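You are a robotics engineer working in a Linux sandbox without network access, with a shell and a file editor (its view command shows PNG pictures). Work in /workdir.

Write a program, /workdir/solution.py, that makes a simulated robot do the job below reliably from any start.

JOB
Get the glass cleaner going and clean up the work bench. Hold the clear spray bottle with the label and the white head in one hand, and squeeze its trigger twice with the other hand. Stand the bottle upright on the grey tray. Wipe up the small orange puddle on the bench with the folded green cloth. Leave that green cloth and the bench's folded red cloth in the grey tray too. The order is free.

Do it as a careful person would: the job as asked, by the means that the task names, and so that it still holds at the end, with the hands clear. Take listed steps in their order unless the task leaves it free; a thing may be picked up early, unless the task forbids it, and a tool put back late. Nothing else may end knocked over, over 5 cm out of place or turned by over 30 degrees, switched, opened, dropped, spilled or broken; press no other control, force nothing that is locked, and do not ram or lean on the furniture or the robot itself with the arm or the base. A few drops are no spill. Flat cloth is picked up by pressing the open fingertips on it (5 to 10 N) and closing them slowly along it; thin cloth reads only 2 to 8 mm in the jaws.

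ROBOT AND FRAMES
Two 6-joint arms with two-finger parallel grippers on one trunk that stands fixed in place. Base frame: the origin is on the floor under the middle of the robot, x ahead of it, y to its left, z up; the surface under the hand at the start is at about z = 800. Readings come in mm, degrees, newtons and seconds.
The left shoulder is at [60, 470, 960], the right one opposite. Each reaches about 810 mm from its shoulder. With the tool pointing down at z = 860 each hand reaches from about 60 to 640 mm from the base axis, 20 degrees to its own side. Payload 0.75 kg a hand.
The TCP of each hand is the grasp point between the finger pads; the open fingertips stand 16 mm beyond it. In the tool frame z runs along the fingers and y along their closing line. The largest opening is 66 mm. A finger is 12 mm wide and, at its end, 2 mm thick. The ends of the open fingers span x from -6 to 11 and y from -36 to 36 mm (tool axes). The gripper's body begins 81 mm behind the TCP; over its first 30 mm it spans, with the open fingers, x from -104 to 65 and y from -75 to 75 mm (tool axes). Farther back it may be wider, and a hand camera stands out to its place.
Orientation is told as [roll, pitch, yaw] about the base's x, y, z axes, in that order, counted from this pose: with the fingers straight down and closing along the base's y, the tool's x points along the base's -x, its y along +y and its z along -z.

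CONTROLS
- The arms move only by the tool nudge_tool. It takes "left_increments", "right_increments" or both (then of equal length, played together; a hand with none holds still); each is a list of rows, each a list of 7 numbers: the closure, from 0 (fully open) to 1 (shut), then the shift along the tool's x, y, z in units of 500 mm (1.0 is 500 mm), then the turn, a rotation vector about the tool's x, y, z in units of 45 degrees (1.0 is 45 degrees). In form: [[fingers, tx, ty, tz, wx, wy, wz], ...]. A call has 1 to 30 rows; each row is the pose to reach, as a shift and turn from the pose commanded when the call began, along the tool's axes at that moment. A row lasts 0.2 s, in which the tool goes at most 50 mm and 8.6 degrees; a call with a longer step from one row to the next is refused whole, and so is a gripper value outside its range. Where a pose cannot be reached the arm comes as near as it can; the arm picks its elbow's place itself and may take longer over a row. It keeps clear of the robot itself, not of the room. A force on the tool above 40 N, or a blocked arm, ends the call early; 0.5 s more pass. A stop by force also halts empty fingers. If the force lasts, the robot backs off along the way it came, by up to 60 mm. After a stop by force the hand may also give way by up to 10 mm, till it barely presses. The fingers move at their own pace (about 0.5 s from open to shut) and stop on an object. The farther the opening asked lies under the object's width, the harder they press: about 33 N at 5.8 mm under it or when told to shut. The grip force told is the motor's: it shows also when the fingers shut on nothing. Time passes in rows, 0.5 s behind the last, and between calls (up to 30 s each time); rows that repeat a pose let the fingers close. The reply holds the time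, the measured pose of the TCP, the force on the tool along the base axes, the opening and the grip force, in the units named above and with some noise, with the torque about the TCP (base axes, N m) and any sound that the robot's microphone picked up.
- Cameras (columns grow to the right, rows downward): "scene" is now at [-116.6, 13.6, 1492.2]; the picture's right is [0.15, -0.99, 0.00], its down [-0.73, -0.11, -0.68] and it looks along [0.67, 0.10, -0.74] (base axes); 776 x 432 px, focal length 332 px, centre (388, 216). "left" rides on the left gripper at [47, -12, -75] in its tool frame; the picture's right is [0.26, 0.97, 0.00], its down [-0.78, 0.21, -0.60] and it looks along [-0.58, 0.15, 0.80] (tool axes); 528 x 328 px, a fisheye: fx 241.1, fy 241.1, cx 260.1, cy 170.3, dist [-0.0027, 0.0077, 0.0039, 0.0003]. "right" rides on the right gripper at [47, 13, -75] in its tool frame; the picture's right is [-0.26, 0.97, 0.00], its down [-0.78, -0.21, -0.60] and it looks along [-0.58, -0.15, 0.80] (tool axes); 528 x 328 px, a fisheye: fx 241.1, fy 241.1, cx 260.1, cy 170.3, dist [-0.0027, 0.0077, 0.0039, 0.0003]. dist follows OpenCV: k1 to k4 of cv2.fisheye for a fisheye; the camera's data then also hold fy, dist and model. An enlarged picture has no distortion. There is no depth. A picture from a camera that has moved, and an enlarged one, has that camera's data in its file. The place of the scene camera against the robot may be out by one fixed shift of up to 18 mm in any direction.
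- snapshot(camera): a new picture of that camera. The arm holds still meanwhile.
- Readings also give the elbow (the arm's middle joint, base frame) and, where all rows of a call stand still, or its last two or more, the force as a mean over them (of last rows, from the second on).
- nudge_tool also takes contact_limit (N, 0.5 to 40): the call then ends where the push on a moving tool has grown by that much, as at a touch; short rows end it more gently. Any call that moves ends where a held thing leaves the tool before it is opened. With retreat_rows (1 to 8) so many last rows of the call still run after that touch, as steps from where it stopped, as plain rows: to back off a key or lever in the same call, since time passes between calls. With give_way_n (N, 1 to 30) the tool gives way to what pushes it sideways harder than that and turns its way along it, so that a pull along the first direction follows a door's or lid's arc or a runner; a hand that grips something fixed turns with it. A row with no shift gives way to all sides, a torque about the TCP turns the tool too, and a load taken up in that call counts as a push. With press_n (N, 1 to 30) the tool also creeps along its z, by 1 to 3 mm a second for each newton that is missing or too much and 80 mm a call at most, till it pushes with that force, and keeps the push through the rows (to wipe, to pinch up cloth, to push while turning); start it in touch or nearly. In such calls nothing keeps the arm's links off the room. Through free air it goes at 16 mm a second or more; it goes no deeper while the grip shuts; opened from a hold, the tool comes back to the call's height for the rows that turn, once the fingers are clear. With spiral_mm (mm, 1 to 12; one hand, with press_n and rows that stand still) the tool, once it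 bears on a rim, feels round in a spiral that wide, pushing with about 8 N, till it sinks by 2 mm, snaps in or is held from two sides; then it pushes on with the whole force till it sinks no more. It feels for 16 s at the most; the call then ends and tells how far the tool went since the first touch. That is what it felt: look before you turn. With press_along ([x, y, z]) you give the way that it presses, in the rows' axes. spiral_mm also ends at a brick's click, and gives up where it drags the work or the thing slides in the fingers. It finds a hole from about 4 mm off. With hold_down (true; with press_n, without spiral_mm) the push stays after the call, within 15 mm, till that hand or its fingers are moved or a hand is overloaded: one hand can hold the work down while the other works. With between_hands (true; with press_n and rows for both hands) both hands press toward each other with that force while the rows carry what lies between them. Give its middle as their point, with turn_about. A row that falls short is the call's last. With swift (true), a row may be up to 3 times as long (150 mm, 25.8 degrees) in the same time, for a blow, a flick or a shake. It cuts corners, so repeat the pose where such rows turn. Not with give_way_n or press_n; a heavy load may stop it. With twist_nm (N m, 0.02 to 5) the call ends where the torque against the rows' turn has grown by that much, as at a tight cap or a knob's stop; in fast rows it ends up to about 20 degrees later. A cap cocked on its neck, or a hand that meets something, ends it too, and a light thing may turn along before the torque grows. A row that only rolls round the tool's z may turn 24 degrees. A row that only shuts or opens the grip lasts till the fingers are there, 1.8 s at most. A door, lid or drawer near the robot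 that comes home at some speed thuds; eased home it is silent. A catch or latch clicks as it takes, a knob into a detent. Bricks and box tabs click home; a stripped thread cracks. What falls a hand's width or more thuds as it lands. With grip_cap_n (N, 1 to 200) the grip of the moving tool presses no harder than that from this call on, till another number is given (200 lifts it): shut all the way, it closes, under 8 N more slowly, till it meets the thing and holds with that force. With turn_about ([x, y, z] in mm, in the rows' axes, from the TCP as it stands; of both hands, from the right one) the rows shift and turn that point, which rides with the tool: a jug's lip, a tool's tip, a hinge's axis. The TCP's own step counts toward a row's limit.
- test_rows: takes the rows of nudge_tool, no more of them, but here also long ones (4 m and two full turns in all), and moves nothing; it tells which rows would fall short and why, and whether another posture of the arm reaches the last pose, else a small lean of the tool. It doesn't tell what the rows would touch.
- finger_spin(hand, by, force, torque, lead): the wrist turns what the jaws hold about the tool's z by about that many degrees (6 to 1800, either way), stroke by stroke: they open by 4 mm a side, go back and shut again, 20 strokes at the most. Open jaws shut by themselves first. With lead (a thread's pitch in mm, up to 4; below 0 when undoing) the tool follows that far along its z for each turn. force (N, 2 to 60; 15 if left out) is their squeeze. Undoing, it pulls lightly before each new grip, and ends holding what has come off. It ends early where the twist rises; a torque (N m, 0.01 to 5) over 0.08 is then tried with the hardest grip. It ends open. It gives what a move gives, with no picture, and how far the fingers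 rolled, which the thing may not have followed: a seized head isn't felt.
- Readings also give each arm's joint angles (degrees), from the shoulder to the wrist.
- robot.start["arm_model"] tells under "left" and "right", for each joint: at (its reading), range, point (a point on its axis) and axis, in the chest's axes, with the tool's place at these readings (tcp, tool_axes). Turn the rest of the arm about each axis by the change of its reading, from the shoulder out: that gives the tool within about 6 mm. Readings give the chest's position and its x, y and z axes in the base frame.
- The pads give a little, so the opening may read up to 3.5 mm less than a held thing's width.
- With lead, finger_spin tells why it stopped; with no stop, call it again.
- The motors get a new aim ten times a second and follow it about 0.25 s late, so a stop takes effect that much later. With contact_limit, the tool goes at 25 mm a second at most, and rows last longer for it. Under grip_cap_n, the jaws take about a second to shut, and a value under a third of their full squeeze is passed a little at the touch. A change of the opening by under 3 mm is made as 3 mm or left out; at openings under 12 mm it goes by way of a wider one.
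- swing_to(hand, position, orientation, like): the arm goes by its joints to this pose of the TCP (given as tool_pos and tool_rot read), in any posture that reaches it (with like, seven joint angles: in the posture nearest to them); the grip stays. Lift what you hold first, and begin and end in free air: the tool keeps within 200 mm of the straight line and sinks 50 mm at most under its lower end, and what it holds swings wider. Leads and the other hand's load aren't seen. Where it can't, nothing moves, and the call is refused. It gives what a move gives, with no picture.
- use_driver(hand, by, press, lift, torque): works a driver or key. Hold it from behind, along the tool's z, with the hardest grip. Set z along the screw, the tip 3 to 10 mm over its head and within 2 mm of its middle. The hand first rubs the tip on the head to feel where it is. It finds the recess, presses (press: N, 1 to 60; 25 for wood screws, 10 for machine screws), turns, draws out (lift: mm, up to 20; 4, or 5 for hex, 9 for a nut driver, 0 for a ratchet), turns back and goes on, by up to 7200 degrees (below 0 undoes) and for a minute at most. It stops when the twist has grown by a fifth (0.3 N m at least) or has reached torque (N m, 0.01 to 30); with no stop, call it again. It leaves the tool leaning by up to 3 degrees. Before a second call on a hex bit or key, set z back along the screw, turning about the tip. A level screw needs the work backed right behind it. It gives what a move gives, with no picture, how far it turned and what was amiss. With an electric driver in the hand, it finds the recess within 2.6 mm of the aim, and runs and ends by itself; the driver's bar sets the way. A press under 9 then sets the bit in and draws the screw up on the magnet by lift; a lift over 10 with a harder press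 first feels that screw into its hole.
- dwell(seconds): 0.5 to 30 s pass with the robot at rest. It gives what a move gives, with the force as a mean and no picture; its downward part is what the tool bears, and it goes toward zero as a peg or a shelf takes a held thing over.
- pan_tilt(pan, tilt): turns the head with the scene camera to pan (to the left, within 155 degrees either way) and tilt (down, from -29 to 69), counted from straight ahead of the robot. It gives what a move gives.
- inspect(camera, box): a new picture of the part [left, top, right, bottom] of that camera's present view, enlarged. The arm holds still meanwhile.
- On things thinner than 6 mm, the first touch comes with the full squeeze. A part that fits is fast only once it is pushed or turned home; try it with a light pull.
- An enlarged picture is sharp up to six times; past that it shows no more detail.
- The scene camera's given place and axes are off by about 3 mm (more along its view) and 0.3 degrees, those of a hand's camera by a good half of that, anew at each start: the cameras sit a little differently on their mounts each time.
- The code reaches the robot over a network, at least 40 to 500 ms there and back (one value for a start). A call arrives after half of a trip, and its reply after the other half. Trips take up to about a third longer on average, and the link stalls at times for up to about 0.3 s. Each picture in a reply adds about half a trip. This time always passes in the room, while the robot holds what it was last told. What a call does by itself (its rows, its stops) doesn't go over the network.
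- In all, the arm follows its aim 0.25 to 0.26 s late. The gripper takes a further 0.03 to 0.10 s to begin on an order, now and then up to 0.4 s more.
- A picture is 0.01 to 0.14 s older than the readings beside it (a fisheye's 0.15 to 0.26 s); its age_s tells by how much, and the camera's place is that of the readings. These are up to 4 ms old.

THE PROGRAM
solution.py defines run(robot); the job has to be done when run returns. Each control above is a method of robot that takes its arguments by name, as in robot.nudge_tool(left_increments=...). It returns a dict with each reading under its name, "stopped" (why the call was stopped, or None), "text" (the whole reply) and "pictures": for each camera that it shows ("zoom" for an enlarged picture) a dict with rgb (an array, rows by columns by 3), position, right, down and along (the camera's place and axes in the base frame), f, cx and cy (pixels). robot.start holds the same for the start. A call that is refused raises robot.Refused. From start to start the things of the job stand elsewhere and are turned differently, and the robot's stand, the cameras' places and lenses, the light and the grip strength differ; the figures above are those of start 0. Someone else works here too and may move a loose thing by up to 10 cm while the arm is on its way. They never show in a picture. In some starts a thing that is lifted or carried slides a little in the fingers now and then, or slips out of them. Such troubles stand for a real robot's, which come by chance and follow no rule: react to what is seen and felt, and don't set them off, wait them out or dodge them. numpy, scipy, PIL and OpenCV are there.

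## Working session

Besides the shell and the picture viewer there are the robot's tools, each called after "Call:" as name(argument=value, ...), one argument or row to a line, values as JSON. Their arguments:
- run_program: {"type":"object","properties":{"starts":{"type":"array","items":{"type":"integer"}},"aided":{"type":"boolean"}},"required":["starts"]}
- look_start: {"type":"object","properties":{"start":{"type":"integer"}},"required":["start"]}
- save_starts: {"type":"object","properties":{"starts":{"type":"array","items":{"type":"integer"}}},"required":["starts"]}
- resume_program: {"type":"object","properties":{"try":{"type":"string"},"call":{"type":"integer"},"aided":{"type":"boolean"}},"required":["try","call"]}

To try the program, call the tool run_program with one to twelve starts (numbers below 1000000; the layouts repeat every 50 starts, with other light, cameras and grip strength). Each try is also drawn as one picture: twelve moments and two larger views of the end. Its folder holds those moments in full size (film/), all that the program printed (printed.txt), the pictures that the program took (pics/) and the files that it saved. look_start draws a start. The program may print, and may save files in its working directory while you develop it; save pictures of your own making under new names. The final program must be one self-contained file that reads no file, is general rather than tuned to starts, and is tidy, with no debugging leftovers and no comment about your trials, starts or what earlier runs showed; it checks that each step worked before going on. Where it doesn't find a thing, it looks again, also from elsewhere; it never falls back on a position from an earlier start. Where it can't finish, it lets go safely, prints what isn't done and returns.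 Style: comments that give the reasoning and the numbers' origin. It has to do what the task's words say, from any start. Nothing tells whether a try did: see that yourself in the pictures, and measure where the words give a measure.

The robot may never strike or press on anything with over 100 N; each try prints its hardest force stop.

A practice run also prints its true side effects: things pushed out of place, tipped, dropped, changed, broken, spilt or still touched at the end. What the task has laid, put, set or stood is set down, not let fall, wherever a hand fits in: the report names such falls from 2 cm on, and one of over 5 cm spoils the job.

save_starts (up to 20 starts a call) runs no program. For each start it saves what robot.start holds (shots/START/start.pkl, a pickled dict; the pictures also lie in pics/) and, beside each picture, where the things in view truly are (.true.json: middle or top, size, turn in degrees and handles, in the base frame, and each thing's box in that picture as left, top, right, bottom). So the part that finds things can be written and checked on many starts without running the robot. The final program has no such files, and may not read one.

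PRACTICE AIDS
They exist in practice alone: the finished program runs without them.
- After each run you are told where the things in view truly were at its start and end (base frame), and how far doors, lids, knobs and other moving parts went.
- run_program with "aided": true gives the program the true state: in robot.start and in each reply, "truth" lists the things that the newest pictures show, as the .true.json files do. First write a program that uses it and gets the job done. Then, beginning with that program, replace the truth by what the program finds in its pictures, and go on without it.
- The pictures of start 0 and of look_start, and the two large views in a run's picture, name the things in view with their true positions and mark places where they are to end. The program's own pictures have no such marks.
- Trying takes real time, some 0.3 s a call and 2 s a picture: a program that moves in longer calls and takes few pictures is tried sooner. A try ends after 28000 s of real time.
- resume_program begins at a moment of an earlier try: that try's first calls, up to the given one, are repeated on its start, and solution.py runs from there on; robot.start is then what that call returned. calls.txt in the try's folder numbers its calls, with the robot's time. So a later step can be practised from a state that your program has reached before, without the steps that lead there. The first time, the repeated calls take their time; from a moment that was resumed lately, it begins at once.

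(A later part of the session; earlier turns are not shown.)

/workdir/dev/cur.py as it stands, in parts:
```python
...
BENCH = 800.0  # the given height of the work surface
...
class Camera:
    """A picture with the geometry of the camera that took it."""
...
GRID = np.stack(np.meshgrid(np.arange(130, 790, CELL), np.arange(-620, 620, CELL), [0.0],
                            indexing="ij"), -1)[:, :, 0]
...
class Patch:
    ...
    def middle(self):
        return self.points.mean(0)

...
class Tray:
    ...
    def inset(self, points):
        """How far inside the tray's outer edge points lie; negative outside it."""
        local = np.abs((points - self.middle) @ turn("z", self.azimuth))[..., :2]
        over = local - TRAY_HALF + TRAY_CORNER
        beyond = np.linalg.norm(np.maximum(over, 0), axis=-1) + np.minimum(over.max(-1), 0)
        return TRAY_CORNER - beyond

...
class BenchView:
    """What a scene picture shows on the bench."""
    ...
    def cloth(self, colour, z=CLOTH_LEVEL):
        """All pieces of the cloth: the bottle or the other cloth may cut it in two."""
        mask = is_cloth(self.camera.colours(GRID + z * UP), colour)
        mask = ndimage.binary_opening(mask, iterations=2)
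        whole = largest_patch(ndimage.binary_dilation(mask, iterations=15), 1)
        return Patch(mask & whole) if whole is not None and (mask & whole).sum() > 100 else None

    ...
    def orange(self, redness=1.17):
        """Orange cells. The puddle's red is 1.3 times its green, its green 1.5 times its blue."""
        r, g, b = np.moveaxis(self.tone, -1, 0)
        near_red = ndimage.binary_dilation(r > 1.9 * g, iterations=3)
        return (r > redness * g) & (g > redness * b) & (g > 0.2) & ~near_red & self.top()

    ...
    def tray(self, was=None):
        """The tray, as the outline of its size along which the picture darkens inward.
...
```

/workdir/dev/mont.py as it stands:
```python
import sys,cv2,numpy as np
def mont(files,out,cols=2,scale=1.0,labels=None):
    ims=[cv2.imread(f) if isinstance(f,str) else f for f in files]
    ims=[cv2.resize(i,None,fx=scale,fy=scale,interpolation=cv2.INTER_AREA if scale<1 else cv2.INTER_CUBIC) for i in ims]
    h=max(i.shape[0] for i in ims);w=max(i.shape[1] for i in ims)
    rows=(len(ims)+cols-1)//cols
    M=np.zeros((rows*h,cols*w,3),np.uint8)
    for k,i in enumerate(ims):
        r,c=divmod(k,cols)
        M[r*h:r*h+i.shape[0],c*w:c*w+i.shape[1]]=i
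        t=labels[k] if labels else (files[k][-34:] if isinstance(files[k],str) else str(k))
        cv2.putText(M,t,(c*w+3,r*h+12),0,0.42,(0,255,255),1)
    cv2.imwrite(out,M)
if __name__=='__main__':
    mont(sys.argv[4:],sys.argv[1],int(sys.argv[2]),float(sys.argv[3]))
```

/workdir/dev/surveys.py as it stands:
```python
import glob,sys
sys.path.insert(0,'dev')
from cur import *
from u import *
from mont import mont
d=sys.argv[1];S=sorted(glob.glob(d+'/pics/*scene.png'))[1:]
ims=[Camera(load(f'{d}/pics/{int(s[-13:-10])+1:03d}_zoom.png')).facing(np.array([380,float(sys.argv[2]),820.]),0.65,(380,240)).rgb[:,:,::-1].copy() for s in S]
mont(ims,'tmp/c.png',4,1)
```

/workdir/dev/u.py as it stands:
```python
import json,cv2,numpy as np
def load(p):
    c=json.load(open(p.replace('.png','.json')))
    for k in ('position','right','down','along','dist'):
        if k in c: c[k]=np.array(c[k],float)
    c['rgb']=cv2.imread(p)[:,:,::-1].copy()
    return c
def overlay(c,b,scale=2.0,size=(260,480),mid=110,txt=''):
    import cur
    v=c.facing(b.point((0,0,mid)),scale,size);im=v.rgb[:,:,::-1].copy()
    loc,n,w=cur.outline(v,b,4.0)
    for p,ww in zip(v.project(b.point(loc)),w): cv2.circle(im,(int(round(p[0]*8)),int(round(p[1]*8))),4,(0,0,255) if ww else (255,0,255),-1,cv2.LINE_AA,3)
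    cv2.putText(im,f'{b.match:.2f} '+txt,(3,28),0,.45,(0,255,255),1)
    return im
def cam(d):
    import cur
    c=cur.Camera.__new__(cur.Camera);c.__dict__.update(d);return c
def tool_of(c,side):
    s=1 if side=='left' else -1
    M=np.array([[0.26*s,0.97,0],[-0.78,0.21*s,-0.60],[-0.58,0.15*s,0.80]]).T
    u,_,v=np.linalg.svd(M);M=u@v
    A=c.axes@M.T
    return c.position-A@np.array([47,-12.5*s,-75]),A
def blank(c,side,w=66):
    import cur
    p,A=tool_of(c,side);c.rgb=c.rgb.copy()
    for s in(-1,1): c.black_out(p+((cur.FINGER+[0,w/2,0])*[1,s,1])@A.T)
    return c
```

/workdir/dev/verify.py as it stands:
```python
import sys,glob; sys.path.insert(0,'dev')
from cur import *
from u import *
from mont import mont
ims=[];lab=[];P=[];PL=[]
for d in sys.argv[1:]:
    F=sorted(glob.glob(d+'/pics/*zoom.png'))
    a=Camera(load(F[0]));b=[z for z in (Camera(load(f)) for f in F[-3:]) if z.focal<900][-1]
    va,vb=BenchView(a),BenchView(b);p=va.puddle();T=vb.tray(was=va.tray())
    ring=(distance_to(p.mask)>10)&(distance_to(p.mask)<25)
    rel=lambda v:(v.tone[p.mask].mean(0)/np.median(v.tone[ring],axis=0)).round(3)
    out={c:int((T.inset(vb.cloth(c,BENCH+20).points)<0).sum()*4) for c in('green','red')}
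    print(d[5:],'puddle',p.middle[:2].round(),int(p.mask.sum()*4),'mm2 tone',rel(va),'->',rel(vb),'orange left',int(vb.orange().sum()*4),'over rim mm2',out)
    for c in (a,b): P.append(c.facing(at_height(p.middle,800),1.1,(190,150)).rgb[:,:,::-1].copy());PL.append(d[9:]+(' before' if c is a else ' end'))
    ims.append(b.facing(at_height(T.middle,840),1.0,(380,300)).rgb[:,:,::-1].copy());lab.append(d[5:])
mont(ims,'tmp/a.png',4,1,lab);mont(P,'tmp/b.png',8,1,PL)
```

Call:
run_program(
  starts=[89,139,189,76,90,84,44,45,46,47,48,49],
)

```text
start 89: the program ran to its end; ended at 423 s after 246 calls; force stops 0; side effects: none; picture: runs/016_start89/film.png
truly, at the start (base frame, mm): labelled spray bottle middle [480.0, -50.0, 882.0], turned -90.0 degrees; labelled spray trigger middle [480.0, -25.0, 974.0], turned to -0.0 degrees (shut 0.0, open 22.0); tray middle [322.0, 49.0, 808.0], turned 85.0 degrees; cleaning cloth middle [504.0, -203.0, 809.0], its own corners [[445.0, -104.0, 802.0], [444.0, -120.0, 807.0], [429.0, -119.0, 810.0], [454.0, -108.0, 816.0]], 29% lying open; cleaning cloth middle [569.0, 69.0, 806.0], its own corners [[516.0, 141.0, 802.0], [512.0, 130.0, 802.0], [512.0, 132.0, 806.0], [521.0, 139.0, 807.0]], 27% lying open; labelled spray head middle [480.0, -44.0, 906.0], turned -90.0 degrees
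truly, at the end (base frame, mm): labelled spray bottle middle [262.0, 8.0, 886.0], turned -88.0 degrees; labelled spray trigger middle [261.0, 33.0, 978.0], turned to -0.0 degrees (shut 0.0, open 22.0); tray middle [322.0, 49.0, 808.0], turned 85.0 degrees; cleaning cloth middle [319.0, 85.0, 832.0], its own corners [[384.0, -1.0, 829.0], [367.0, 10.0, 834.0], [398.0, 15.0, 836.0], [375.0, 3.0, 840.0]], 21% lying open; cleaning cloth middle [344.0, 40.0, 815.0], its own corners [[281.0, 87.0, 814.0], [350.0, 122.0, 805.0], [270.0, 67.0, 805.0], [280.0, -37.0, 809.0]], 24% lying open
truly, parts that move: labelled spray trigger turns from 0 (shut) to 22 (open) degrees: -0 at the start, -0 to 22 on the way, -0 at the end; hand wash bottle pump slides from 0 (shut) to 13 (open) mm: -0 at the start, -0 to -0 on the way, -0 at the end; right cupboard door turns from 0 (shut) to 95 (open) degrees: 0 at the start, 0 to 0 on the way, 0 at the end; left cupboard door turns from 0 (shut) to 95 (open) degrees: 0 at the start, 0 to 0 on the way, 0 at the end; top right drawer slides from 0 (shut) to 400 (open) mm: 0 at the start, 0 to 0 on the way, 0 at the end; top left drawer slides from 0 (shut) to 400 (open) mm: 0 at the start, 0 to 0 on the way, 0 at the end
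All steps are done.

start 139: the program ran to its end; ended at 287 s after 185 calls; force stops 0; side effects: none; picture: runs/016_start139/film.png
truly, at the start (base frame, mm): labelled spray bottle middle [480.0, -50.0, 882.0], turned -90.0 degrees; tray middle [322.0, 49.0, 808.0], turned 85.0 degrees; cleaning cloth middle [504.0, -203.0, 809.0], its own corners [[445.0, -104.0, 802.0], [444.0, -120.0, 807.0], [429.0, -119.0, 810.0], [454.0, -108.0, 816.0]], 29% lying open; cleaning cloth middle [569.0, 69.0, 806.0], its own corners [[516.0, 141.0, 802.0], [512.0, 130.0, 802.0], [512.0, 132.0, 806.0], [521.0, 139.0, 807.0]], 27% lying open; labelled spray head middle [480.0, -44.0, 906.0], turned -90.0 degrees
truly, at the end (base frame, mm): labelled spray bottle middle [261.0, -16.0, 886.0], turned -89.0 degrees; labelled spray trigger middle [260.0, 9.0, 978.0], turned to -0.0 degrees (shut 0.0, open 22.0); tray middle [322.0, 49.0, 808.0], turned 85.0 degrees; cleaning cloth middle [348.0, 70.0, 832.0], its own corners [[337.0, 152.0, 811.0], [328.0, 137.0, 820.0], [318.0, 150.0, 821.0], [300.0, 153.0, 854.0]], 19% lying open; cleaning cloth middle [303.0, 102.0, 813.0], its own corners [[376.0, 166.0, 812.0], [386.0, 158.0, 806.0], [230.0, 166.0, 837.0], [245.0, 175.0, 825.0]], 33% lying open
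truly, parts that move: labelled spray trigger turns from 0 (shut) to 22 (open) degrees: -0 at the start, -0 to 22 on the way, -0 at the end; hand wash bottle pump slides from 0 (shut) to 13 (open) mm: -0 at the start, -0 to -0 on the way, -0 at the end; right cupboard door turns from 0 (shut) to 95 (open) degrees: 0 at the start, 0 to 0 on the way, 0 at the end; left cupboard door turns from 0 (shut) to 95 (open) degrees: 0 at the start, 0 to 0 on the way, 0 at the end; top right drawer slides from 0 (shut) to 400 (open) mm: 0 at the start, 0 to 0 on the way, 0 at the end; top left drawer slides from 0 (shut) to 400 (open) mm: 0 at the start, 0 to 0 on the way, 0 at the end
All steps are done.

start 189: the program ran to its end; ended at 292 s after 186 calls; force stops 0; side effects: none; picture: runs/016_start189/film.png
truly, at the start (base frame, mm): labelled spray bottle middle [480.0, -50.0, 882.0], turned -90.0 degrees; labelled spray trigger middle [480.0, -25.0, 974.0], turned to -0.0 degrees (shut 0.0, open 22.0); tray middle [322.0, 49.0, 808.0], turned 85.0 degrees; cleaning cloth middle [504.0, -203.0, 809.0], its own corners [[445.0, -104.0, 802.0], [444.0, -120.0, 807.0], [429.0, -119.0, 810.0], [454.0, -108.0, 816.0]], 29% lying open; cleaning cloth middle [569.0, 69.0, 806.0], its own corners [[516.0, 141.0, 802.0], [512.0, 130.0, 802.0], [512.0, 132.0, 806.0], [521.0, 139.0, 807.0]], 27% lying open; labelled spray head middle [480.0, -44.0, 906.0], turned -90.0 degrees
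truly, at the end (base frame, mm): labelled spray bottle middle [251.0, -22.0, 886.0], turned -87.0 degrees; labelled spray trigger middle [250.0, 3.0, 978.0], turned to -0.0 degrees (shut 0.0, open 22.0); tray middle [322.0, 49.0, 808.0], turned 85.0 degrees; cleaning cloth middle [341.0, 77.0, 828.0], its own corners [[316.0, 169.0, 820.0], [313.0, 154.0, 823.0], [300.0, 162.0, 823.0], [292.0, 160.0, 855.0]], 21% lying open; cleaning cloth middle [312.0, 120.0, 813.0], its own corners [[389.0, 178.0, 823.0], [397.0, 165.0, 814.0], [394.0, 152.0, 805.0], [240.0, 164.0, 805.0]], 30% lying open
truly, parts that move: labelled spray trigger turns from 0 (shut) to 22 (open) degrees: -0 at the start, -0 to 22 on the way, -0 at the end; hand wash bottle pump slides from 0 (shut) to 13 (open) mm: -0 at the start, -0 to -0 on the way, -0 at the end; right cupboard door turns from 0 (shut) to 95 (open) degrees: 0 at the start, 0 to 0 on the way, 0 at the end; left cupboard door turns from 0 (shut) to 95 (open) degrees: 0 at the start, 0 to 0 on the way, 0 at the end; top right drawer slides from 0 (shut) to 400 (open) mm: 0 at the start, 0 to 0 on the way, 0 at the end; top left drawer slides from 0 (shut) to 400 (open) mm: 0 at the start, 0 to 0 on the way, 0 at the end
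All steps are done.

start 76: the program ran to its end; ended at 268 s after 164 calls; force stops 0; side effects: none; picture: runs/016_start76/film.png
truly, at the start (base frame, mm): labelled spray bottle middle [480.0, -50.0, 882.0], turned -90.0 degrees; labelled spray trigger middle [480.0, -25.0, 974.0], turned to -0.0 degrees (shut 0.0, open 22.0); tray middle [324.0, 67.0, 808.0], turned 97.0 degrees; cleaning cloth middle [504.0, -203.0, 809.0], its own corners [[445.0, -104.0, 802.0], [444.0, -120.0, 807.0], [429.0, -119.0, 810.0], [454.0, -108.0, 816.0]], 29% lying open; cleaning cloth middle [569.0, 69.0, 806.0], its own corners [[516.0, 141.0, 802.0], [512.0, 130.0, 802.0], [512.0, 132.0, 806.0], [521.0, 139.0, 807.0]], 27% lying open; labelled spray head middle [480.0, -44.0, 906.0], turned -90.0 degrees; top left drawer middle [440.0, 335.0, 667.0], slid to 0.0 (shut 0.0, open 400.0)
truly, at the end (base frame, mm): labelled spray bottle middle [278.0, -23.0, 886.0], turned -93.0 degrees; labelled spray trigger middle [279.0, 2.0, 978.0], turned to -0.0 degrees (shut 0.0, open 22.0); tray middle [324.0, 67.0, 808.0], turned 97.0 degrees; cleaning cloth middle [339.0, 95.0, 822.0], its own corners [[293.0, 178.0, 806.0], [284.0, 164.0, 813.0], [272.0, 169.0, 814.0], [283.0, 183.0, 843.0]], 24% lying open; cleaning cloth middle [270.0, 91.0, 813.0], its own corners [[208.0, 148.0, 824.0], [206.0, 137.0, 827.0], [206.0, 141.0, 830.0], [213.0, 152.0, 825.0]], 25% lying open
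truly, parts that move: labelled spray trigger turns from 0 (shut) to 22 (open) degrees: -0 at the start, -0 to 22 on the way, -0 at the end; top left drawer slides from 0 (shut) to 400 (open) mm: 0 at the start, 0 to 0 on the way, 0 at the end; hand wash bottle pump slides from 0 (shut) to 13 (open) mm: -0 at the start, -0 to -0 on the way, -0 at the end; right cupboard door turns from 0 (shut) to 95 (open) degrees: 0 at the start, 0 to 0 on the way, 0 at the end; left cupboard door turns from 0 (shut) to 95 (open) degrees: 0 at the start, 0 to 0 on the way, 0 at the end; top right drawer slides from 0 (shut) to 400 (open) mm: 0 at the start, 0 to 0 on the way, 0 at the end
All steps are done.

start 90: the program ran to its end; ended at 296 s after 175 calls; force stops 0; side effects: none; picture: runs/016_start90/film.png
truly, at the start (base frame, mm): labelled spray bottle middle [480.0, -50.0, 882.0], turned -90.0 degrees; labelled spray trigger middle [480.0, -25.0, 974.0], turned to -0.0 degrees (shut 0.0, open 22.0); tray middle [334.0, 66.0, 808.0], turned -93.0 degrees; cleaning cloth middle [504.0, -203.0, 809.0], its own corners [[445.0, -104.0, 802.0], [444.0, -120.0, 807.0], [429.0, -119.0, 810.0], [454.0, -108.0, 816.0]], 29% lying open; cleaning cloth middle [569.0, 69.0, 806.0], its own corners [[516.0, 141.0, 802.0], [512.0, 130.0, 802.0], [512.0, 132.0, 806.0], [521.0, 139.0, 807.0]], 27% lying open; labelled spray head middle [480.0, -44.0, 906.0], turned -90.0 degrees; worn scouring pad middle [640.0, -785.0, 805.0]; top right drawer middle [440.0, -635.0, 667.0], slid to 0.0 (shut 0.0, open 400.0); cleaning cloth middle [642.0, -562.0, 802.0], its own corners [[482.0, -418.0, 801.0], [497.0, -700.0, 801.0], [784.0, -696.0, 804.0], [770.0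, -414.0, 801.0]], 100% lying open
truly, at the end (base frame, mm): labelled spray bottle middle [265.0, 8.0, 886.0], turned -88.0 degrees; labelled spray trigger middle [265.0, 33.0, 978.0], turned to -0.0 degrees (shut 0.0, open 22.0); tray middle [334.0, 66.0, 808.0], turned -93.0 degrees; cleaning cloth middle [358.0, 81.0, 820.0], its own corners [[350.0, 155.0, 814.0], [317.0, 156.0, 815.0], [312.0, 161.0, 815.0], [316.0, 178.0, 839.0]], 26% lying open; cleaning cloth middle [287.0, 103.0, 812.0], its own corners [[243.0, 178.0, 812.0], [237.0, 168.0, 818.0], [239.0, 172.0, 820.0], [251.0, 181.0, 815.0]], 26% lying open
truly, parts that move: labelled spray trigger turns from 0 (shut) to 22 (open) degrees: -0 at the start, -0 to 22 on the way, -0 at the end; top right drawer slides from 0 (shut) to 400 (open) mm: 0 at the start, 0 to 0 on the way, 0 at the end; hand wash bottle pump slides from 0 (shut) to 13 (open) mm: -0 at the start, -0 to -0 on the way, -0 at the end; right cupboard door turns from 0 (shut) to 95 (open) degrees: 0 at the start, 0 to 0 on the way, 0 at the end; left cupboard door turns from 0 (shut) to 95 (open) degrees: 0 at the start, 0 to 0 on the way, 0 at the end; top left drawer slides from 0 (shut) to 400 (open) mm: 0 at the start, 0 to 0 on the way, 0 at the end
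All steps are done.

start 84: the program ran to its end; ended at 315 s after 175 calls; force stops 0; side effects: none; picture: runs/016_start84/film.png
truly, at the start (base frame, mm): labelled spray bottle middle [530.0, -100.0, 882.0], turned -90.0 degrees; labelled spray trigger middle [530.0, -75.0, 974.0], turned to -0.0 degrees (shut 0.0, open 22.0); tray middle [392.0, 107.0, 808.0], turned -17.0 degrees; cleaning cloth middle [554.0, -253.0, 809.0], its own corners [[495.0, -154.0, 802.0], [494.0, -170.0, 807.0], [479.0, -169.0, 810.0], [504.0, -158.0, 816.0]], 29% lying open; cleaning cloth middle [619.0, 19.0, 806.0], its own corners [[566.0, 90.0, 802.0], [562.0, 80.0, 802.0], [562.0, 82.0, 806.0], [571.0, 89.0, 807.0]], 27% lying open; labelled spray head middle [530.0, -94.0, 906.0], turned -90.0 degrees; top right drawer middle [490.0, -685.0, 667.0], slid to 0.0 (shut 0.0, open 400.0); worn scouring pad middle [690.0, -835.0, 805.0]; cleaning cloth middle [692.0, -613.0, 802.0], its own corners [[532.0, -468.0, 801.0], [547.0, -750.0, 801.0], [833.0, -746.0, 804.0], [820.0, -464.0, 801.0]], 100% lying open
truly, at the end (base frame, mm): labelled spray bottle middle [302.0, 82.0, 886.0], turned -93.0 degrees; labelled spray trigger middle [303.0, 107.0, 978.0], turned to -0.0 degrees (shut 0.0, open 22.0); tray middle [392.0, 107.0, 808.0], turned -17.0 degrees; cleaning cloth middle [438.0, 93.0, 818.0], its own corners [[443.0, 185.0, 825.0], [423.0, 176.0, 828.0], [409.0, 189.0, 841.0], [430.0, 188.0, 856.0]], 25% lying open; cleaning cloth middle [367.0, 182.0, 820.0], its own corners [[321.0, 225.0, 805.0], [317.0, 227.0, 817.0], [317.0, 231.0, 817.0], [324.0, 228.0, 812.0]], 19% lying open; labelled spray head middle [302.0, 88.0, 910.0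], turned -93.0 degrees
truly, parts that move: labelled spray trigger turns from 0 (shut) to 22 (open) degrees: -0 at the start, -0 to 22 on the way, -0 at the end; top right drawer slides from 0 (shut) to 400 (open) mm: 0 at the start, 0 to 0 on the way, 0 at the end; hand wash bottle pump slides from 0 (shut) to 13 (open) mm: -0 at the start, -0 to -0 on the way, -0 at the end; right cupboard door turns from 0 (shut) to 95 (open) degrees: 0 at the start, 0 to 0 on the way, 0 at the end; left cupboard door turns from 0 (shut) to 95 (open) degrees: 0 at the start, 0 to 0 on the way, 0 at the end; top left drawer slides from 0 (shut) to 400 (open) mm: 0 at the start, 0 to 0 on the way, 0 at the end; middle left drawer slides from 0 (shut) to 400 (open) mm: 0 at the start, 0 to 0 on the way, 0 at the end
All steps are done.

start 44: the program ran to its end; ended at 267 s after 161 calls; force stops 0; side effects: none; picture: runs/016_start44/film.png
truly, at the start (base frame, mm): labelled spray bottle middle [480.0, -50.0, 882.0], turned -90.0 degrees; labelled spray trigger middle [480.0, -25.0, 974.0], turned to -0.0 degrees (shut 0.0, open 22.0); tray middle [357.0, 135.0, 808.0], turned -92.0 degrees; cleaning cloth middle [504.0, -203.0, 809.0], its own corners [[445.0, -104.0, 802.0], [444.0, -120.0, 807.0], [429.0, -119.0, 810.0], [454.0, -108.0, 816.0]], 29% lying open; cleaning cloth middle [569.0, 69.0, 806.0], its own corners [[516.0, 141.0, 802.0], [512.0, 130.0, 802.0], [512.0, 132.0, 806.0], [521.0, 139.0, 807.0]], 27% lying open; labelled spray head middle [480.0, -44.0, 906.0], turned -90.0 degrees; worn scouring pad middle [640.0, -785.0, 805.0]; top right drawer middle [440.0, -635.0, 667.0], slid to 0.0 (shut 0.0, open 400.0); cleaning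 cloth middle [642.0, -562.0, 802.0], its own corners [[482.0, -418.0, 801.0], [497.0, -700.0, 801.0], [784.0, -696.0, 804.0], [770.0, -414.0, 801.0]], 100% lying open
truly, at the end (base frame, mm): labelled spray bottle middle [295.0, 57.0, 886.0], turned -91.0 degrees; labelled spray trigger middle [296.0, 82.0, 978.0], turned to -0.0 degrees (shut 0.0, open 22.0); tray middle [357.0, 135.0, 808.0], turned -92.0 degrees; cleaning cloth middle [383.0, 141.0, 832.0], its own corners [[348.0, 101.0, 811.0], [339.0, 182.0, 816.0], [318.0, 226.0, 817.0], [342.0, 221.0, 816.0]], 19% lying open; cleaning cloth middle [332.0, 170.0, 810.0], its own corners [[267.0, 233.0, 806.0], [266.0, 221.0, 807.0], [265.0, 224.0, 810.0], [277.0, 233.0, 811.0]], 26% lying open
truly, parts that move: labelled spray trigger turns from 0 (shut) to 22 (open) degrees: -0 at the start, -0 to 22 on the way, -0 at the end; top right drawer slides from 0 (shut) to 400 (open) mm: 0 at the start, 0 to 0 on the way, 0 at the end; hand wash bottle pump slides from 0 (shut) to 13 (open) mm: -0 at the start, -0 to -0 on the way, -0 at the end; left cupboard door turns from 0 (shut) to 95 (open) degrees: 0 at the start, 0 to 0 on the way, 0 at the end; right cupboard door turns from 0 (shut) to 95 (open) degrees: 0 at the start, 0 to 0 on the way, 0 at the end; top left drawer slides from 0 (shut) to 400 (open) mm: 0 at the start, 0 to 0 on the way, 0 at the end
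All steps are done.

start 45: the program ran to its end; ended at 262 s after 171 calls; force stops 0; side effects: none; picture: runs/016_start45/film.png
truly, at the start (base frame, mm): labelled spray bottle middle [480.0, 0.0, 882.0], turned -90.0 degrees; labelled spray trigger middle [480.0, 25.0, 974.0], turned to -0.0 degrees (shut 0.0, open 22.0); tray middle [334.0, 151.0, 808.0], turned -91.0 degrees; cleaning cloth middle [504.0, -153.0, 809.0], its own corners [[445.0, -54.0, 802.0], [444.0, -70.0, 807.0], [429.0, -69.0, 810.0], [454.0, -58.0, 816.0]], 29% lying open; cleaning cloth middle [569.0, 119.0, 806.0], its own corners [[516.0, 191.0, 802.0], [512.0, 180.0, 802.0], [512.0, 182.0, 806.0], [521.0, 189.0, 807.0]], 27% lying open; labelled spray head middle [480.0, 6.0, 906.0], turned -90.0 degrees
truly, at the end (base frame, mm): labelled spray bottle middle [274.0, 70.0, 886.0], turned -88.0 degrees; labelled spray trigger middle [273.0, 95.0, 978.0], turned to -0.0 degrees (shut 0.0, open 22.0); tray middle [334.0, 151.0, 808.0], turned -91.0 degrees; cleaning cloth middle [360.0, 167.0, 822.0], its own corners [[315.0, 203.0, 815.0], [319.0, 238.0, 817.0], [296.0, 246.0, 819.0], [322.0, 259.0, 818.0]], 25% lying open; cleaning cloth middle [288.0, 190.0, 812.0], its own corners [[233.0, 256.0, 821.0], [232.0, 246.0, 823.0], [232.0, 250.0, 827.0], [241.0, 261.0, 821.0]], 26% lying open
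truly, parts that move: labelled spray trigger turns from 0 (shut) to 22 (open) degrees: -0 at the start, -0 to 22 on the way, -0 at the end; hand wash bottle pump slides from 0 (shut) to 13 (open) mm: -0 at the start, -0 to -0 on the way, -0 at the end; right cupboard door turns from 0 (shut) to 95 (open) degrees: 0 at the start, 0 to 0 on the way, 0 at the end; left cupboard door turns from 0 (shut) to 95 (open) degrees: 0 at the start, 0 to 0 on the way, 0 at the end; top right drawer slides from 0 (shut) to 400 (open) mm: 0 at the start, 0 to 0 on the way, 0 at the end; top left drawer slides from 0 (shut) to 400 (open) mm: 0 at the start, 0 to 0 on the way, 0 at the end
All steps are done.

start 46: the program ran to its end; ended at 240 s after 164 calls; force stops 0; side effects: none; picture: runs/016_start46/film.png
truly, at the start (base frame, mm): labelled spray bottle middle [480.0, -50.0, 882.0], turned -90.0 degrees; labelled spray trigger middle [480.0, -25.0, 974.0], turned to -0.0 degrees (shut 0.0, open 22.0); tray middle [348.0, 184.0, 808.0], turned -109.0 degrees; cleaning cloth middle [504.0, -203.0, 809.0], its own corners [[445.0, -104.0, 802.0], [444.0, -120.0, 807.0], [429.0, -119.0, 810.0], [454.0, -108.0, 816.0]], 29% lying open; cleaning cloth middle [569.0, 69.0, 806.0], its own corners [[516.0, 141.0, 802.0], [512.0, 130.0, 802.0], [512.0, 132.0, 806.0], [521.0, 139.0, 807.0]], 27% lying open; labelled spray head middle [480.0, -44.0, 906.0], turned -90.0 degrees; worn scouring pad middle [640.0, -785.0, 805.0]; top right drawer middle [440.0, -635.0, 667.0], slid to 0.0 (shut 0.0, open 400.0); top left drawer middle [440.0, 335.0, 667.0], slid to 0.0 (shut 0.0, open 400.0); cleaning cloth middle [642.0, -562.0, 802.0], its own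 corners [[482.0, -418.0, 801.0], [497.0, -700.0, 801.0], [784.0, -696.0, 804.0], [770.0, -414.0, 801.0]], 100% lying open
truly, at the end (base frame, mm): labelled spray bottle middle [263.0, 121.0, 886.0], turned -85.0 degrees; labelled spray trigger middle [261.0, 146.0, 978.0], turned to -0.0 degrees (shut 0.0, open 22.0); tray middle [348.0, 184.0, 808.0], turned -109.0 degrees; cleaning cloth middle [377.0, 190.0, 822.0], its own corners [[336.0, 226.0, 816.0], [332.0, 265.0, 820.0], [325.0, 278.0, 831.0], [355.0, 285.0, 821.0]], 25% lying open; cleaning cloth middle [308.0, 224.0, 812.0], its own corners [[265.0, 295.0, 828.0], [260.0, 285.0, 830.0], [260.0, 287.0, 834.0], [271.0, 297.0, 830.0]], 25% lying open; labelled spray head middle [262.0, 127.0, 910.0], turned -85.0 degrees
truly, parts that move: labelled spray trigger turns from 0 (shut) to 22 (open) degrees: -0 at the start, -0 to 22 on the way, -0 at the end; top right drawer slides from 0 (shut) to 400 (open) mm: 0 at the start, 0 to 0 on the way, 0 at the end; top left drawer slides from 0 (shut) to 400 (open) mm: 0 at the start, 0 to 0 on the way, 0 at the end; hand wash bottle pump slides from 0 (shut) to 13 (open) mm: -0 at the start, -0 to -0 on the way, -0 at the end; right cupboard door turns from 0 (shut) to 95 (open) degrees: 0 at the start, 0 to 0 on the way, 0 at the end; left cupboard door turns from 0 (shut) to 95 (open) degrees: 0 at the start, 0 to 0 on the way, 0 at the end
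All steps are done.

start 47: the program ran to its end; ended at 306 s after 201 calls; force stops 0; side effects: none; picture: runs/016_start47/film.png
truly, at the start (base frame, mm): labelled spray bottle middle [530.0, -100.0, 882.0], turned -90.0 degrees; labelled spray trigger middle [530.0, -75.0, 974.0], turned to -0.0 degrees (shut 0.0, open 22.0); tray middle [391.0, 106.0, 808.0], turned -160.0 degrees; cleaning cloth middle [554.0, -253.0, 809.0], its own corners [[495.0, -154.0, 802.0], [494.0, -170.0, 807.0], [479.0, -169.0, 810.0], [504.0, -158.0, 816.0]], 29% lying open; cleaning cloth middle [619.0, 19.0, 806.0], its own corners [[566.0, 91.0, 802.0], [562.0, 80.0, 802.0], [562.0, 82.0, 806.0], [571.0, 89.0, 807.0]], 27% lying open; labelled spray head middle [530.0, -94.0, 906.0], turned -90.0 degrees; top left drawer middle [490.0, 285.0, 667.0], slid to 0.0 (shut 0.0, open 400.0)
truly, at the end (base frame, mm): labelled spray bottle middle [333.0, 28.0, 886.0], turned -97.0 degrees; labelled spray trigger middle [337.0, 53.0, 978.0], turned to -0.0 degrees (shut 0.0, open 22.0); tray middle [391.0, 106.0, 808.0], turned -160.0 degrees; cleaning cloth middle [418.0, 112.0, 827.0], its own corners [[384.0, 141.0, 815.0], [350.0, 167.0, 815.0], [339.0, 171.0, 816.0], [363.0, 194.0, 824.0]], 22% lying open; cleaning cloth middle [358.0, 129.0, 811.0], its own corners [[279.0, 167.0, 811.0], [279.0, 160.0, 809.0], [280.0, 162.0, 813.0], [289.0, 175.0, 817.0]], 26% lying open
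truly, parts that move: labelled spray trigger turns from 0 (shut) to 22 (open) degrees: -0 at the start, -0 to 22 on the way, -0 at the end; top left drawer slides from 0 (shut) to 400 (open) mm: 0 at the start, 0 to 0 on the way, 0 at the end; hand wash bottle pump slides from 0 (shut) to 13 (open) mm: -0 at the start, -0 to -0 on the way, -0 at the end; right cupboard door turns from 0 (shut) to 95 (open) degrees: 0 at the start, 0 to 0 on the way, 0 at the end; left cupboard door turns from 0 (shut) to 95 (open) degrees: 0 at the start, 0 to 0 on the way, 0 at the end; top right drawer slides from 0 (shut) to 400 (open) mm: 0 at the start, 0 to 0 on the way, 0 at the end; middle left drawer slides from 0 (shut) to 400 (open) mm: 0 at the start, 0 to 0 on the way, 0 at the end
All steps are done.

start 48: the program ran to its end; ended at 275 s after 163 calls; force stops 0; side effects: none; picture: runs/016_start48/film.png
truly, at the start (base frame, mm): labelled spray bottle middle [480.0, 0.0, 882.0], turned -90.0 degrees; labelled spray trigger middle [480.0, 25.0, 974.0], turned to -0.0 degrees (shut 0.0, open 22.0); tray middle [364.0, 213.0, 808.0], turned -97.0 degrees; cleaning cloth middle [504.0, -153.0, 809.0], its own corners [[445.0, -54.0, 802.0], [444.0, -70.0, 807.0], [429.0, -69.0, 810.0], [454.0, -58.0, 816.0]], 29% lying open; cleaning cloth middle [569.0, 119.0, 806.0], its own corners [[516.0, 191.0, 802.0], [512.0, 180.0, 802.0], [512.0, 182.0, 806.0], [521.0, 189.0, 807.0]], 27% lying open; labelled spray head middle [480.0, 6.0, 906.0], turned -90.0 degrees
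truly, at the end (base frame, mm): labelled spray bottle middle [293.0, 140.0, 886.0], turned -87.0 degrees; labelled spray trigger middle [292.0, 165.0, 978.0], turned to -0.0 degrees (shut 0.0, open 22.0); tray middle [364.0, 213.0, 808.0], turned -97.0 degrees; cleaning cloth middle [392.0, 230.0, 822.0], its own corners [[369.0, 272.0, 816.0], [353.0, 290.0, 816.0], [332.0, 314.0, 816.0], [361.0, 328.0, 819.0]], 26% lying open; cleaning cloth middle [320.0, 243.0, 813.0], its own corners [[278.0, 316.0, 817.0], [272.0, 306.0, 820.0], [272.0, 309.0, 824.0], [281.0, 318.0, 820.0]], 25% lying open; labelled spray head middle [293.0, 146.0, 910.0], turned -87.0 degrees
truly, parts that move: labelled spray trigger turns from 0 (shut) to 22 (open) degrees: -0 at the start, -0 to 22 on the way, -0 at the end; hand wash bottle pump slides from 0 (shut) to 13 (open) mm: -0 at the start, -0 to -0 on the way, -0 at the end; right cupboard door turns from 0 (shut) to 95 (open) degrees: 0 at the start, 0 to 0 on the way, 0 at the end; left cupboard door turns from 0 (shut) to 95 (open) degrees: 0 at the start, 0 to 0 on the way, 0 at the end; top right drawer slides from 0 (shut) to 400 (open) mm: 0 at the start, 0 to 0 on the way, 0 at the end; top left drawer slides from 0 (shut) to 400 (open) mm: 0 at the start, 0 to 0 on the way, 0 at the end
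All steps are done.

start 49: the program ran to its end; ended at 255 s after 170 calls; force stops 0; side effects: none; picture: runs/016_start49/film.png
truly, at the start (base frame, mm): labelled spray bottle middle [480.0, 50.0, 882.0], turned -90.0 degrees; labelled spray trigger middle [480.0, 75.0, 974.0], turned to -0.0 degrees (shut 0.0, open 22.0); tray middle [327.0, 230.0, 808.0], turned -176.0 degrees; cleaning cloth middle [504.0, -103.0, 809.0], its own corners [[445.0, -4.0, 802.0], [444.0, -20.0, 807.0], [429.0, -19.0, 810.0], [454.0, -8.0, 816.0]], 29% lying open; cleaning cloth middle [569.0, 169.0, 806.0], its own corners [[516.0, 241.0, 802.0], [512.0, 230.0, 802.0], [512.0, 232.0, 806.0], [521.0, 239.0, 807.0]], 27% lying open; labelled spray head middle [480.0, 56.0, 906.0], turned -90.0 degrees; top left drawer middle [440.0, 435.0, 667.0], slid to 0.0 (shut 0.0, open 400.0)
truly, at the end (base frame, mm): labelled spray bottle middle [247.0, 173.0, 886.0], turned -80.0 degrees; labelled spray trigger middle [243.0, 198.0, 978.0], turned to -0.0 degrees (shut 0.0, open 22.0); tray middle [327.0, 230.0, 808.0], turned -176.0 degrees; cleaning cloth middle [364.0, 222.0, 825.0], its own corners [[335.0, 211.0, 816.0], [318.0, 241.0, 815.0], [301.0, 251.0, 815.0], [315.0, 287.0, 814.0]], 23% lying open; cleaning cloth middle [309.0, 261.0, 810.0], its own corners [[249.0, 323.0, 815.0], [245.0, 314.0, 810.0], [245.0, 316.0, 814.0], [256.0, 326.0, 817.0]], 27% lying open; labelled spray head middle [246.0, 179.0, 910.0], turned -80.0 degrees
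truly, parts that move: labelled spray trigger turns from 0 (shut) to 22 (open) degrees: -0 at the start, -0 to 22 on the way, -0 at the end; top left drawer slides from 0 (shut) to 400 (open) mm: 0 at the start, 0 to 0 on the way, 0 at the end; hand wash bottle pump slides from 0 (shut) to 13 (open) mm: -0 at the start, -0 to -0 on the way, -0 at the end; right cupboard door turns from 0 (shut) to 95 (open) degrees: 0 at the start, 0 to 0 on the way, 0 at the end; left cupboard door turns from 0 (shut) to 95 (open) degrees: 0 at the start, 0 to 0 on the way, 0 at the end; top right drawer slides from 0 (shut) to 400 (open) mm: 0 at the start, 0 to 0 on the way, 0 at the end
All steps are done.
```

```bash
cd /workdir && cp -r src tmp/src_016; rm -f tmp/a.png tmp/c.png; python3 dev/verify.py runs/016_* | sed 's/puddle.*->//' | cut -c5-; for d in runs/016_*; do echo -n "${d#runs/016_}:$(ls $d/pics/*scene.png | wc -l) "; done; python3 dev/surveys.py runs/016_start89 -20
```

```text
start139  [0.998 0.998 0.998] orange left 0 over rim mm2 {'green': 664, 'red': 0}
start189  [0.998 0.997 0.996] orange left 152 over rim mm2 {'green': 0, 'red': 0}
start44  [1.    1.001 1.   ] orange left 12 over rim mm2 {'green': 108, 'red': 0}
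start45  [1.001 1.    0.999] orange left 0 over rim mm2 {'green': 0, 'red': 0}
start46  [0.997 0.997 0.997] orange left 0 over rim mm2 {'green': 0, 'red': 12}
start47  [0.999 0.998 0.999] orange left 0 over rim mm2 {'green': 0, 'red': 0}
start48  [0.998 0.998 0.998] orange left 0 over rim mm2 {'green': 0, 'red': 96}
start49  [1.007 1.007 1.007] orange left 0 over rim mm2 {'green': 0, 'red': 0}
start76  [1.001 1.002 1.   ] orange left 0 over rim mm2 {'green': 0, 'red': 0}
start84  [0.997 0.998 0.996] orange left 0 over rim mm2 {'green': 0, 'red': 0}
start89  [1.001 1.001 1.   ] orange left 0 over rim mm2 {'green': 60, 'red': 0}
start90  [1.001 1.    1.   ] orange left 0 over rim mm2 {'green': 0, 'red': 140}
start139:6 start189:6 start44:6 start45:6 start46:6 start47:7 start48:6 start49:6 start76:6 start84:6 start89:8 start90:6 
```

View /workdir/tmp/a.png

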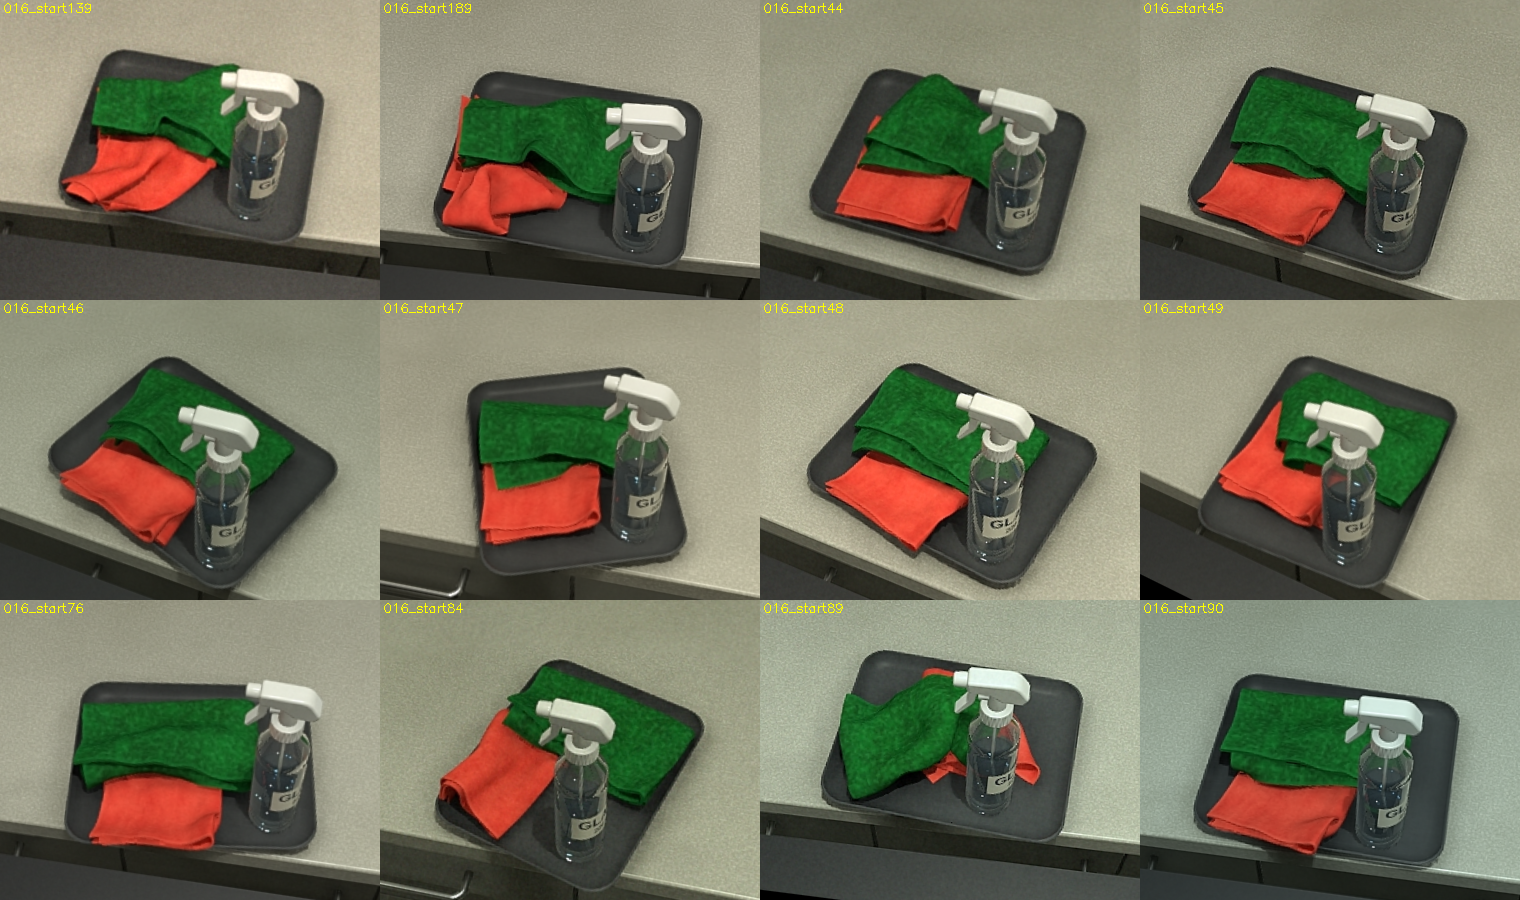

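View /workdir/tmp/c.png

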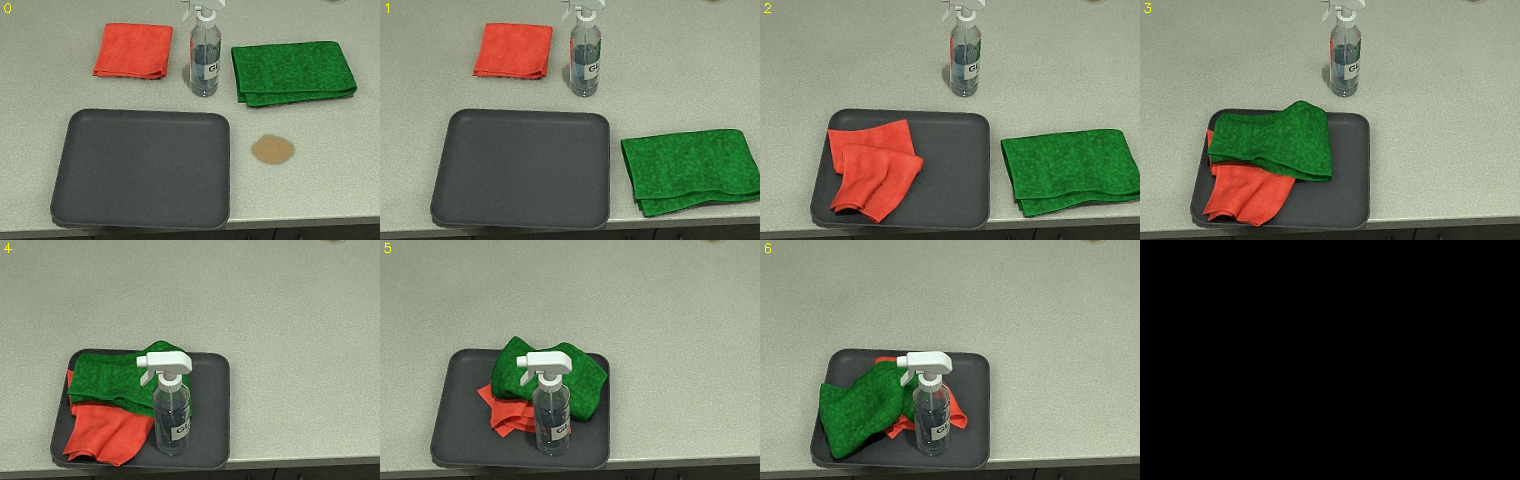

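```bash
cd /workdir && cat > dev/t10.py <<'EOF'
import glob,sys
sys.path.insert(0,'dev')
from cur import *
from u import *
def surveys(d):
    for s in sorted(glob.glob(d+'/pics/*scene.png'))[1:]:
        yield BenchView(Camera(load(f'{d}/pics/{int(s[-13:-10])+1:03d}_zoom.png')))
if __name__=='__main__':
  for d in sys.argv[1:]:
    T=None;print(d)
    for k,v in enumerate(surveys(d)):
        T=v.tray(was=T);o=v.orange()
        if k>1: print(' ',k,T.middle[:2],T.azimuth,{c:int((T.inset(v.cloth(c,BENCH+25).points)<0).sum()*4) for c in('green','red')},'orange',int(o.sum()*4),GRID[o][:,:2].mean(0).round() if o.any() else '')
EOF
python3 dev/t10.py runs/016_start89 runs/016_start189 runs/016_start47 runs/016_start139 runs/015_start39
```

```text
runs/016_start89
  2 [300.  50.] 84 {'green': 22480, 'red': 0} orange 0 
  3 [302.  50.] 84 {'green': 432, 'red': 0} orange 20 [336. 166.]
  4 [276.  50.] 89 {'green': 2300, 'red': 0} orange 16 [332. 166.]
  5 [276.  48.] 89 {'green': 2588, 'red': 0} orange 0 
  6 [276.  52.] 89 {'green': 0, 'red': 0} orange 0 
runs/016_start189
  2 [308.  46.] 84 {'green': 22884, 'red': 0} orange 0 
  3 [306.  46.] 84 {'green': 0, 'red': 0} orange 152 [350. 169.]
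  4 [308.  46.] 85 {'green': 0, 'red': 0} orange 152 [350. 169.]
runs/016_start47
  2 [368. 104.] 20 {'green': 21788, 'red': 0} orange 0 
  3 [368. 104.] 20 {'green': 21788, 'red': 0} orange 0 
  4 [368. 102.] 19 {'green': 0, 'red': 0} orange 0 
  5 [368. 102.] 19 {'green': 0, 'red': 0} orange 0 
runs/016_start139
  2 [312.  52.] 84 {'green': 22400, 'red': 0} orange 0 
  3 [312.  52.] 84 {'green': 0, 'red': 8} orange 0 
  4 [286.  54.] 89 {'green': 476, 'red': 0} orange 0 
runs/015_start39
  2 [304.  44.] 84 {'green': 23532, 'red': 14600} orange 1784 [ 338. -151.]
  3 [304.  44.] 84 {'green': 22152, 'red': 14592} orange 0 
  4 [304.  46.] 84 {'green': 22136, 'red': 0} orange 0 
  5 [306.  46.] 84 {'green': 0, 'red': 76} orange 0 
  6 [278.  46.] 88 {'green': 900, 'red': 0} orange 0 
```

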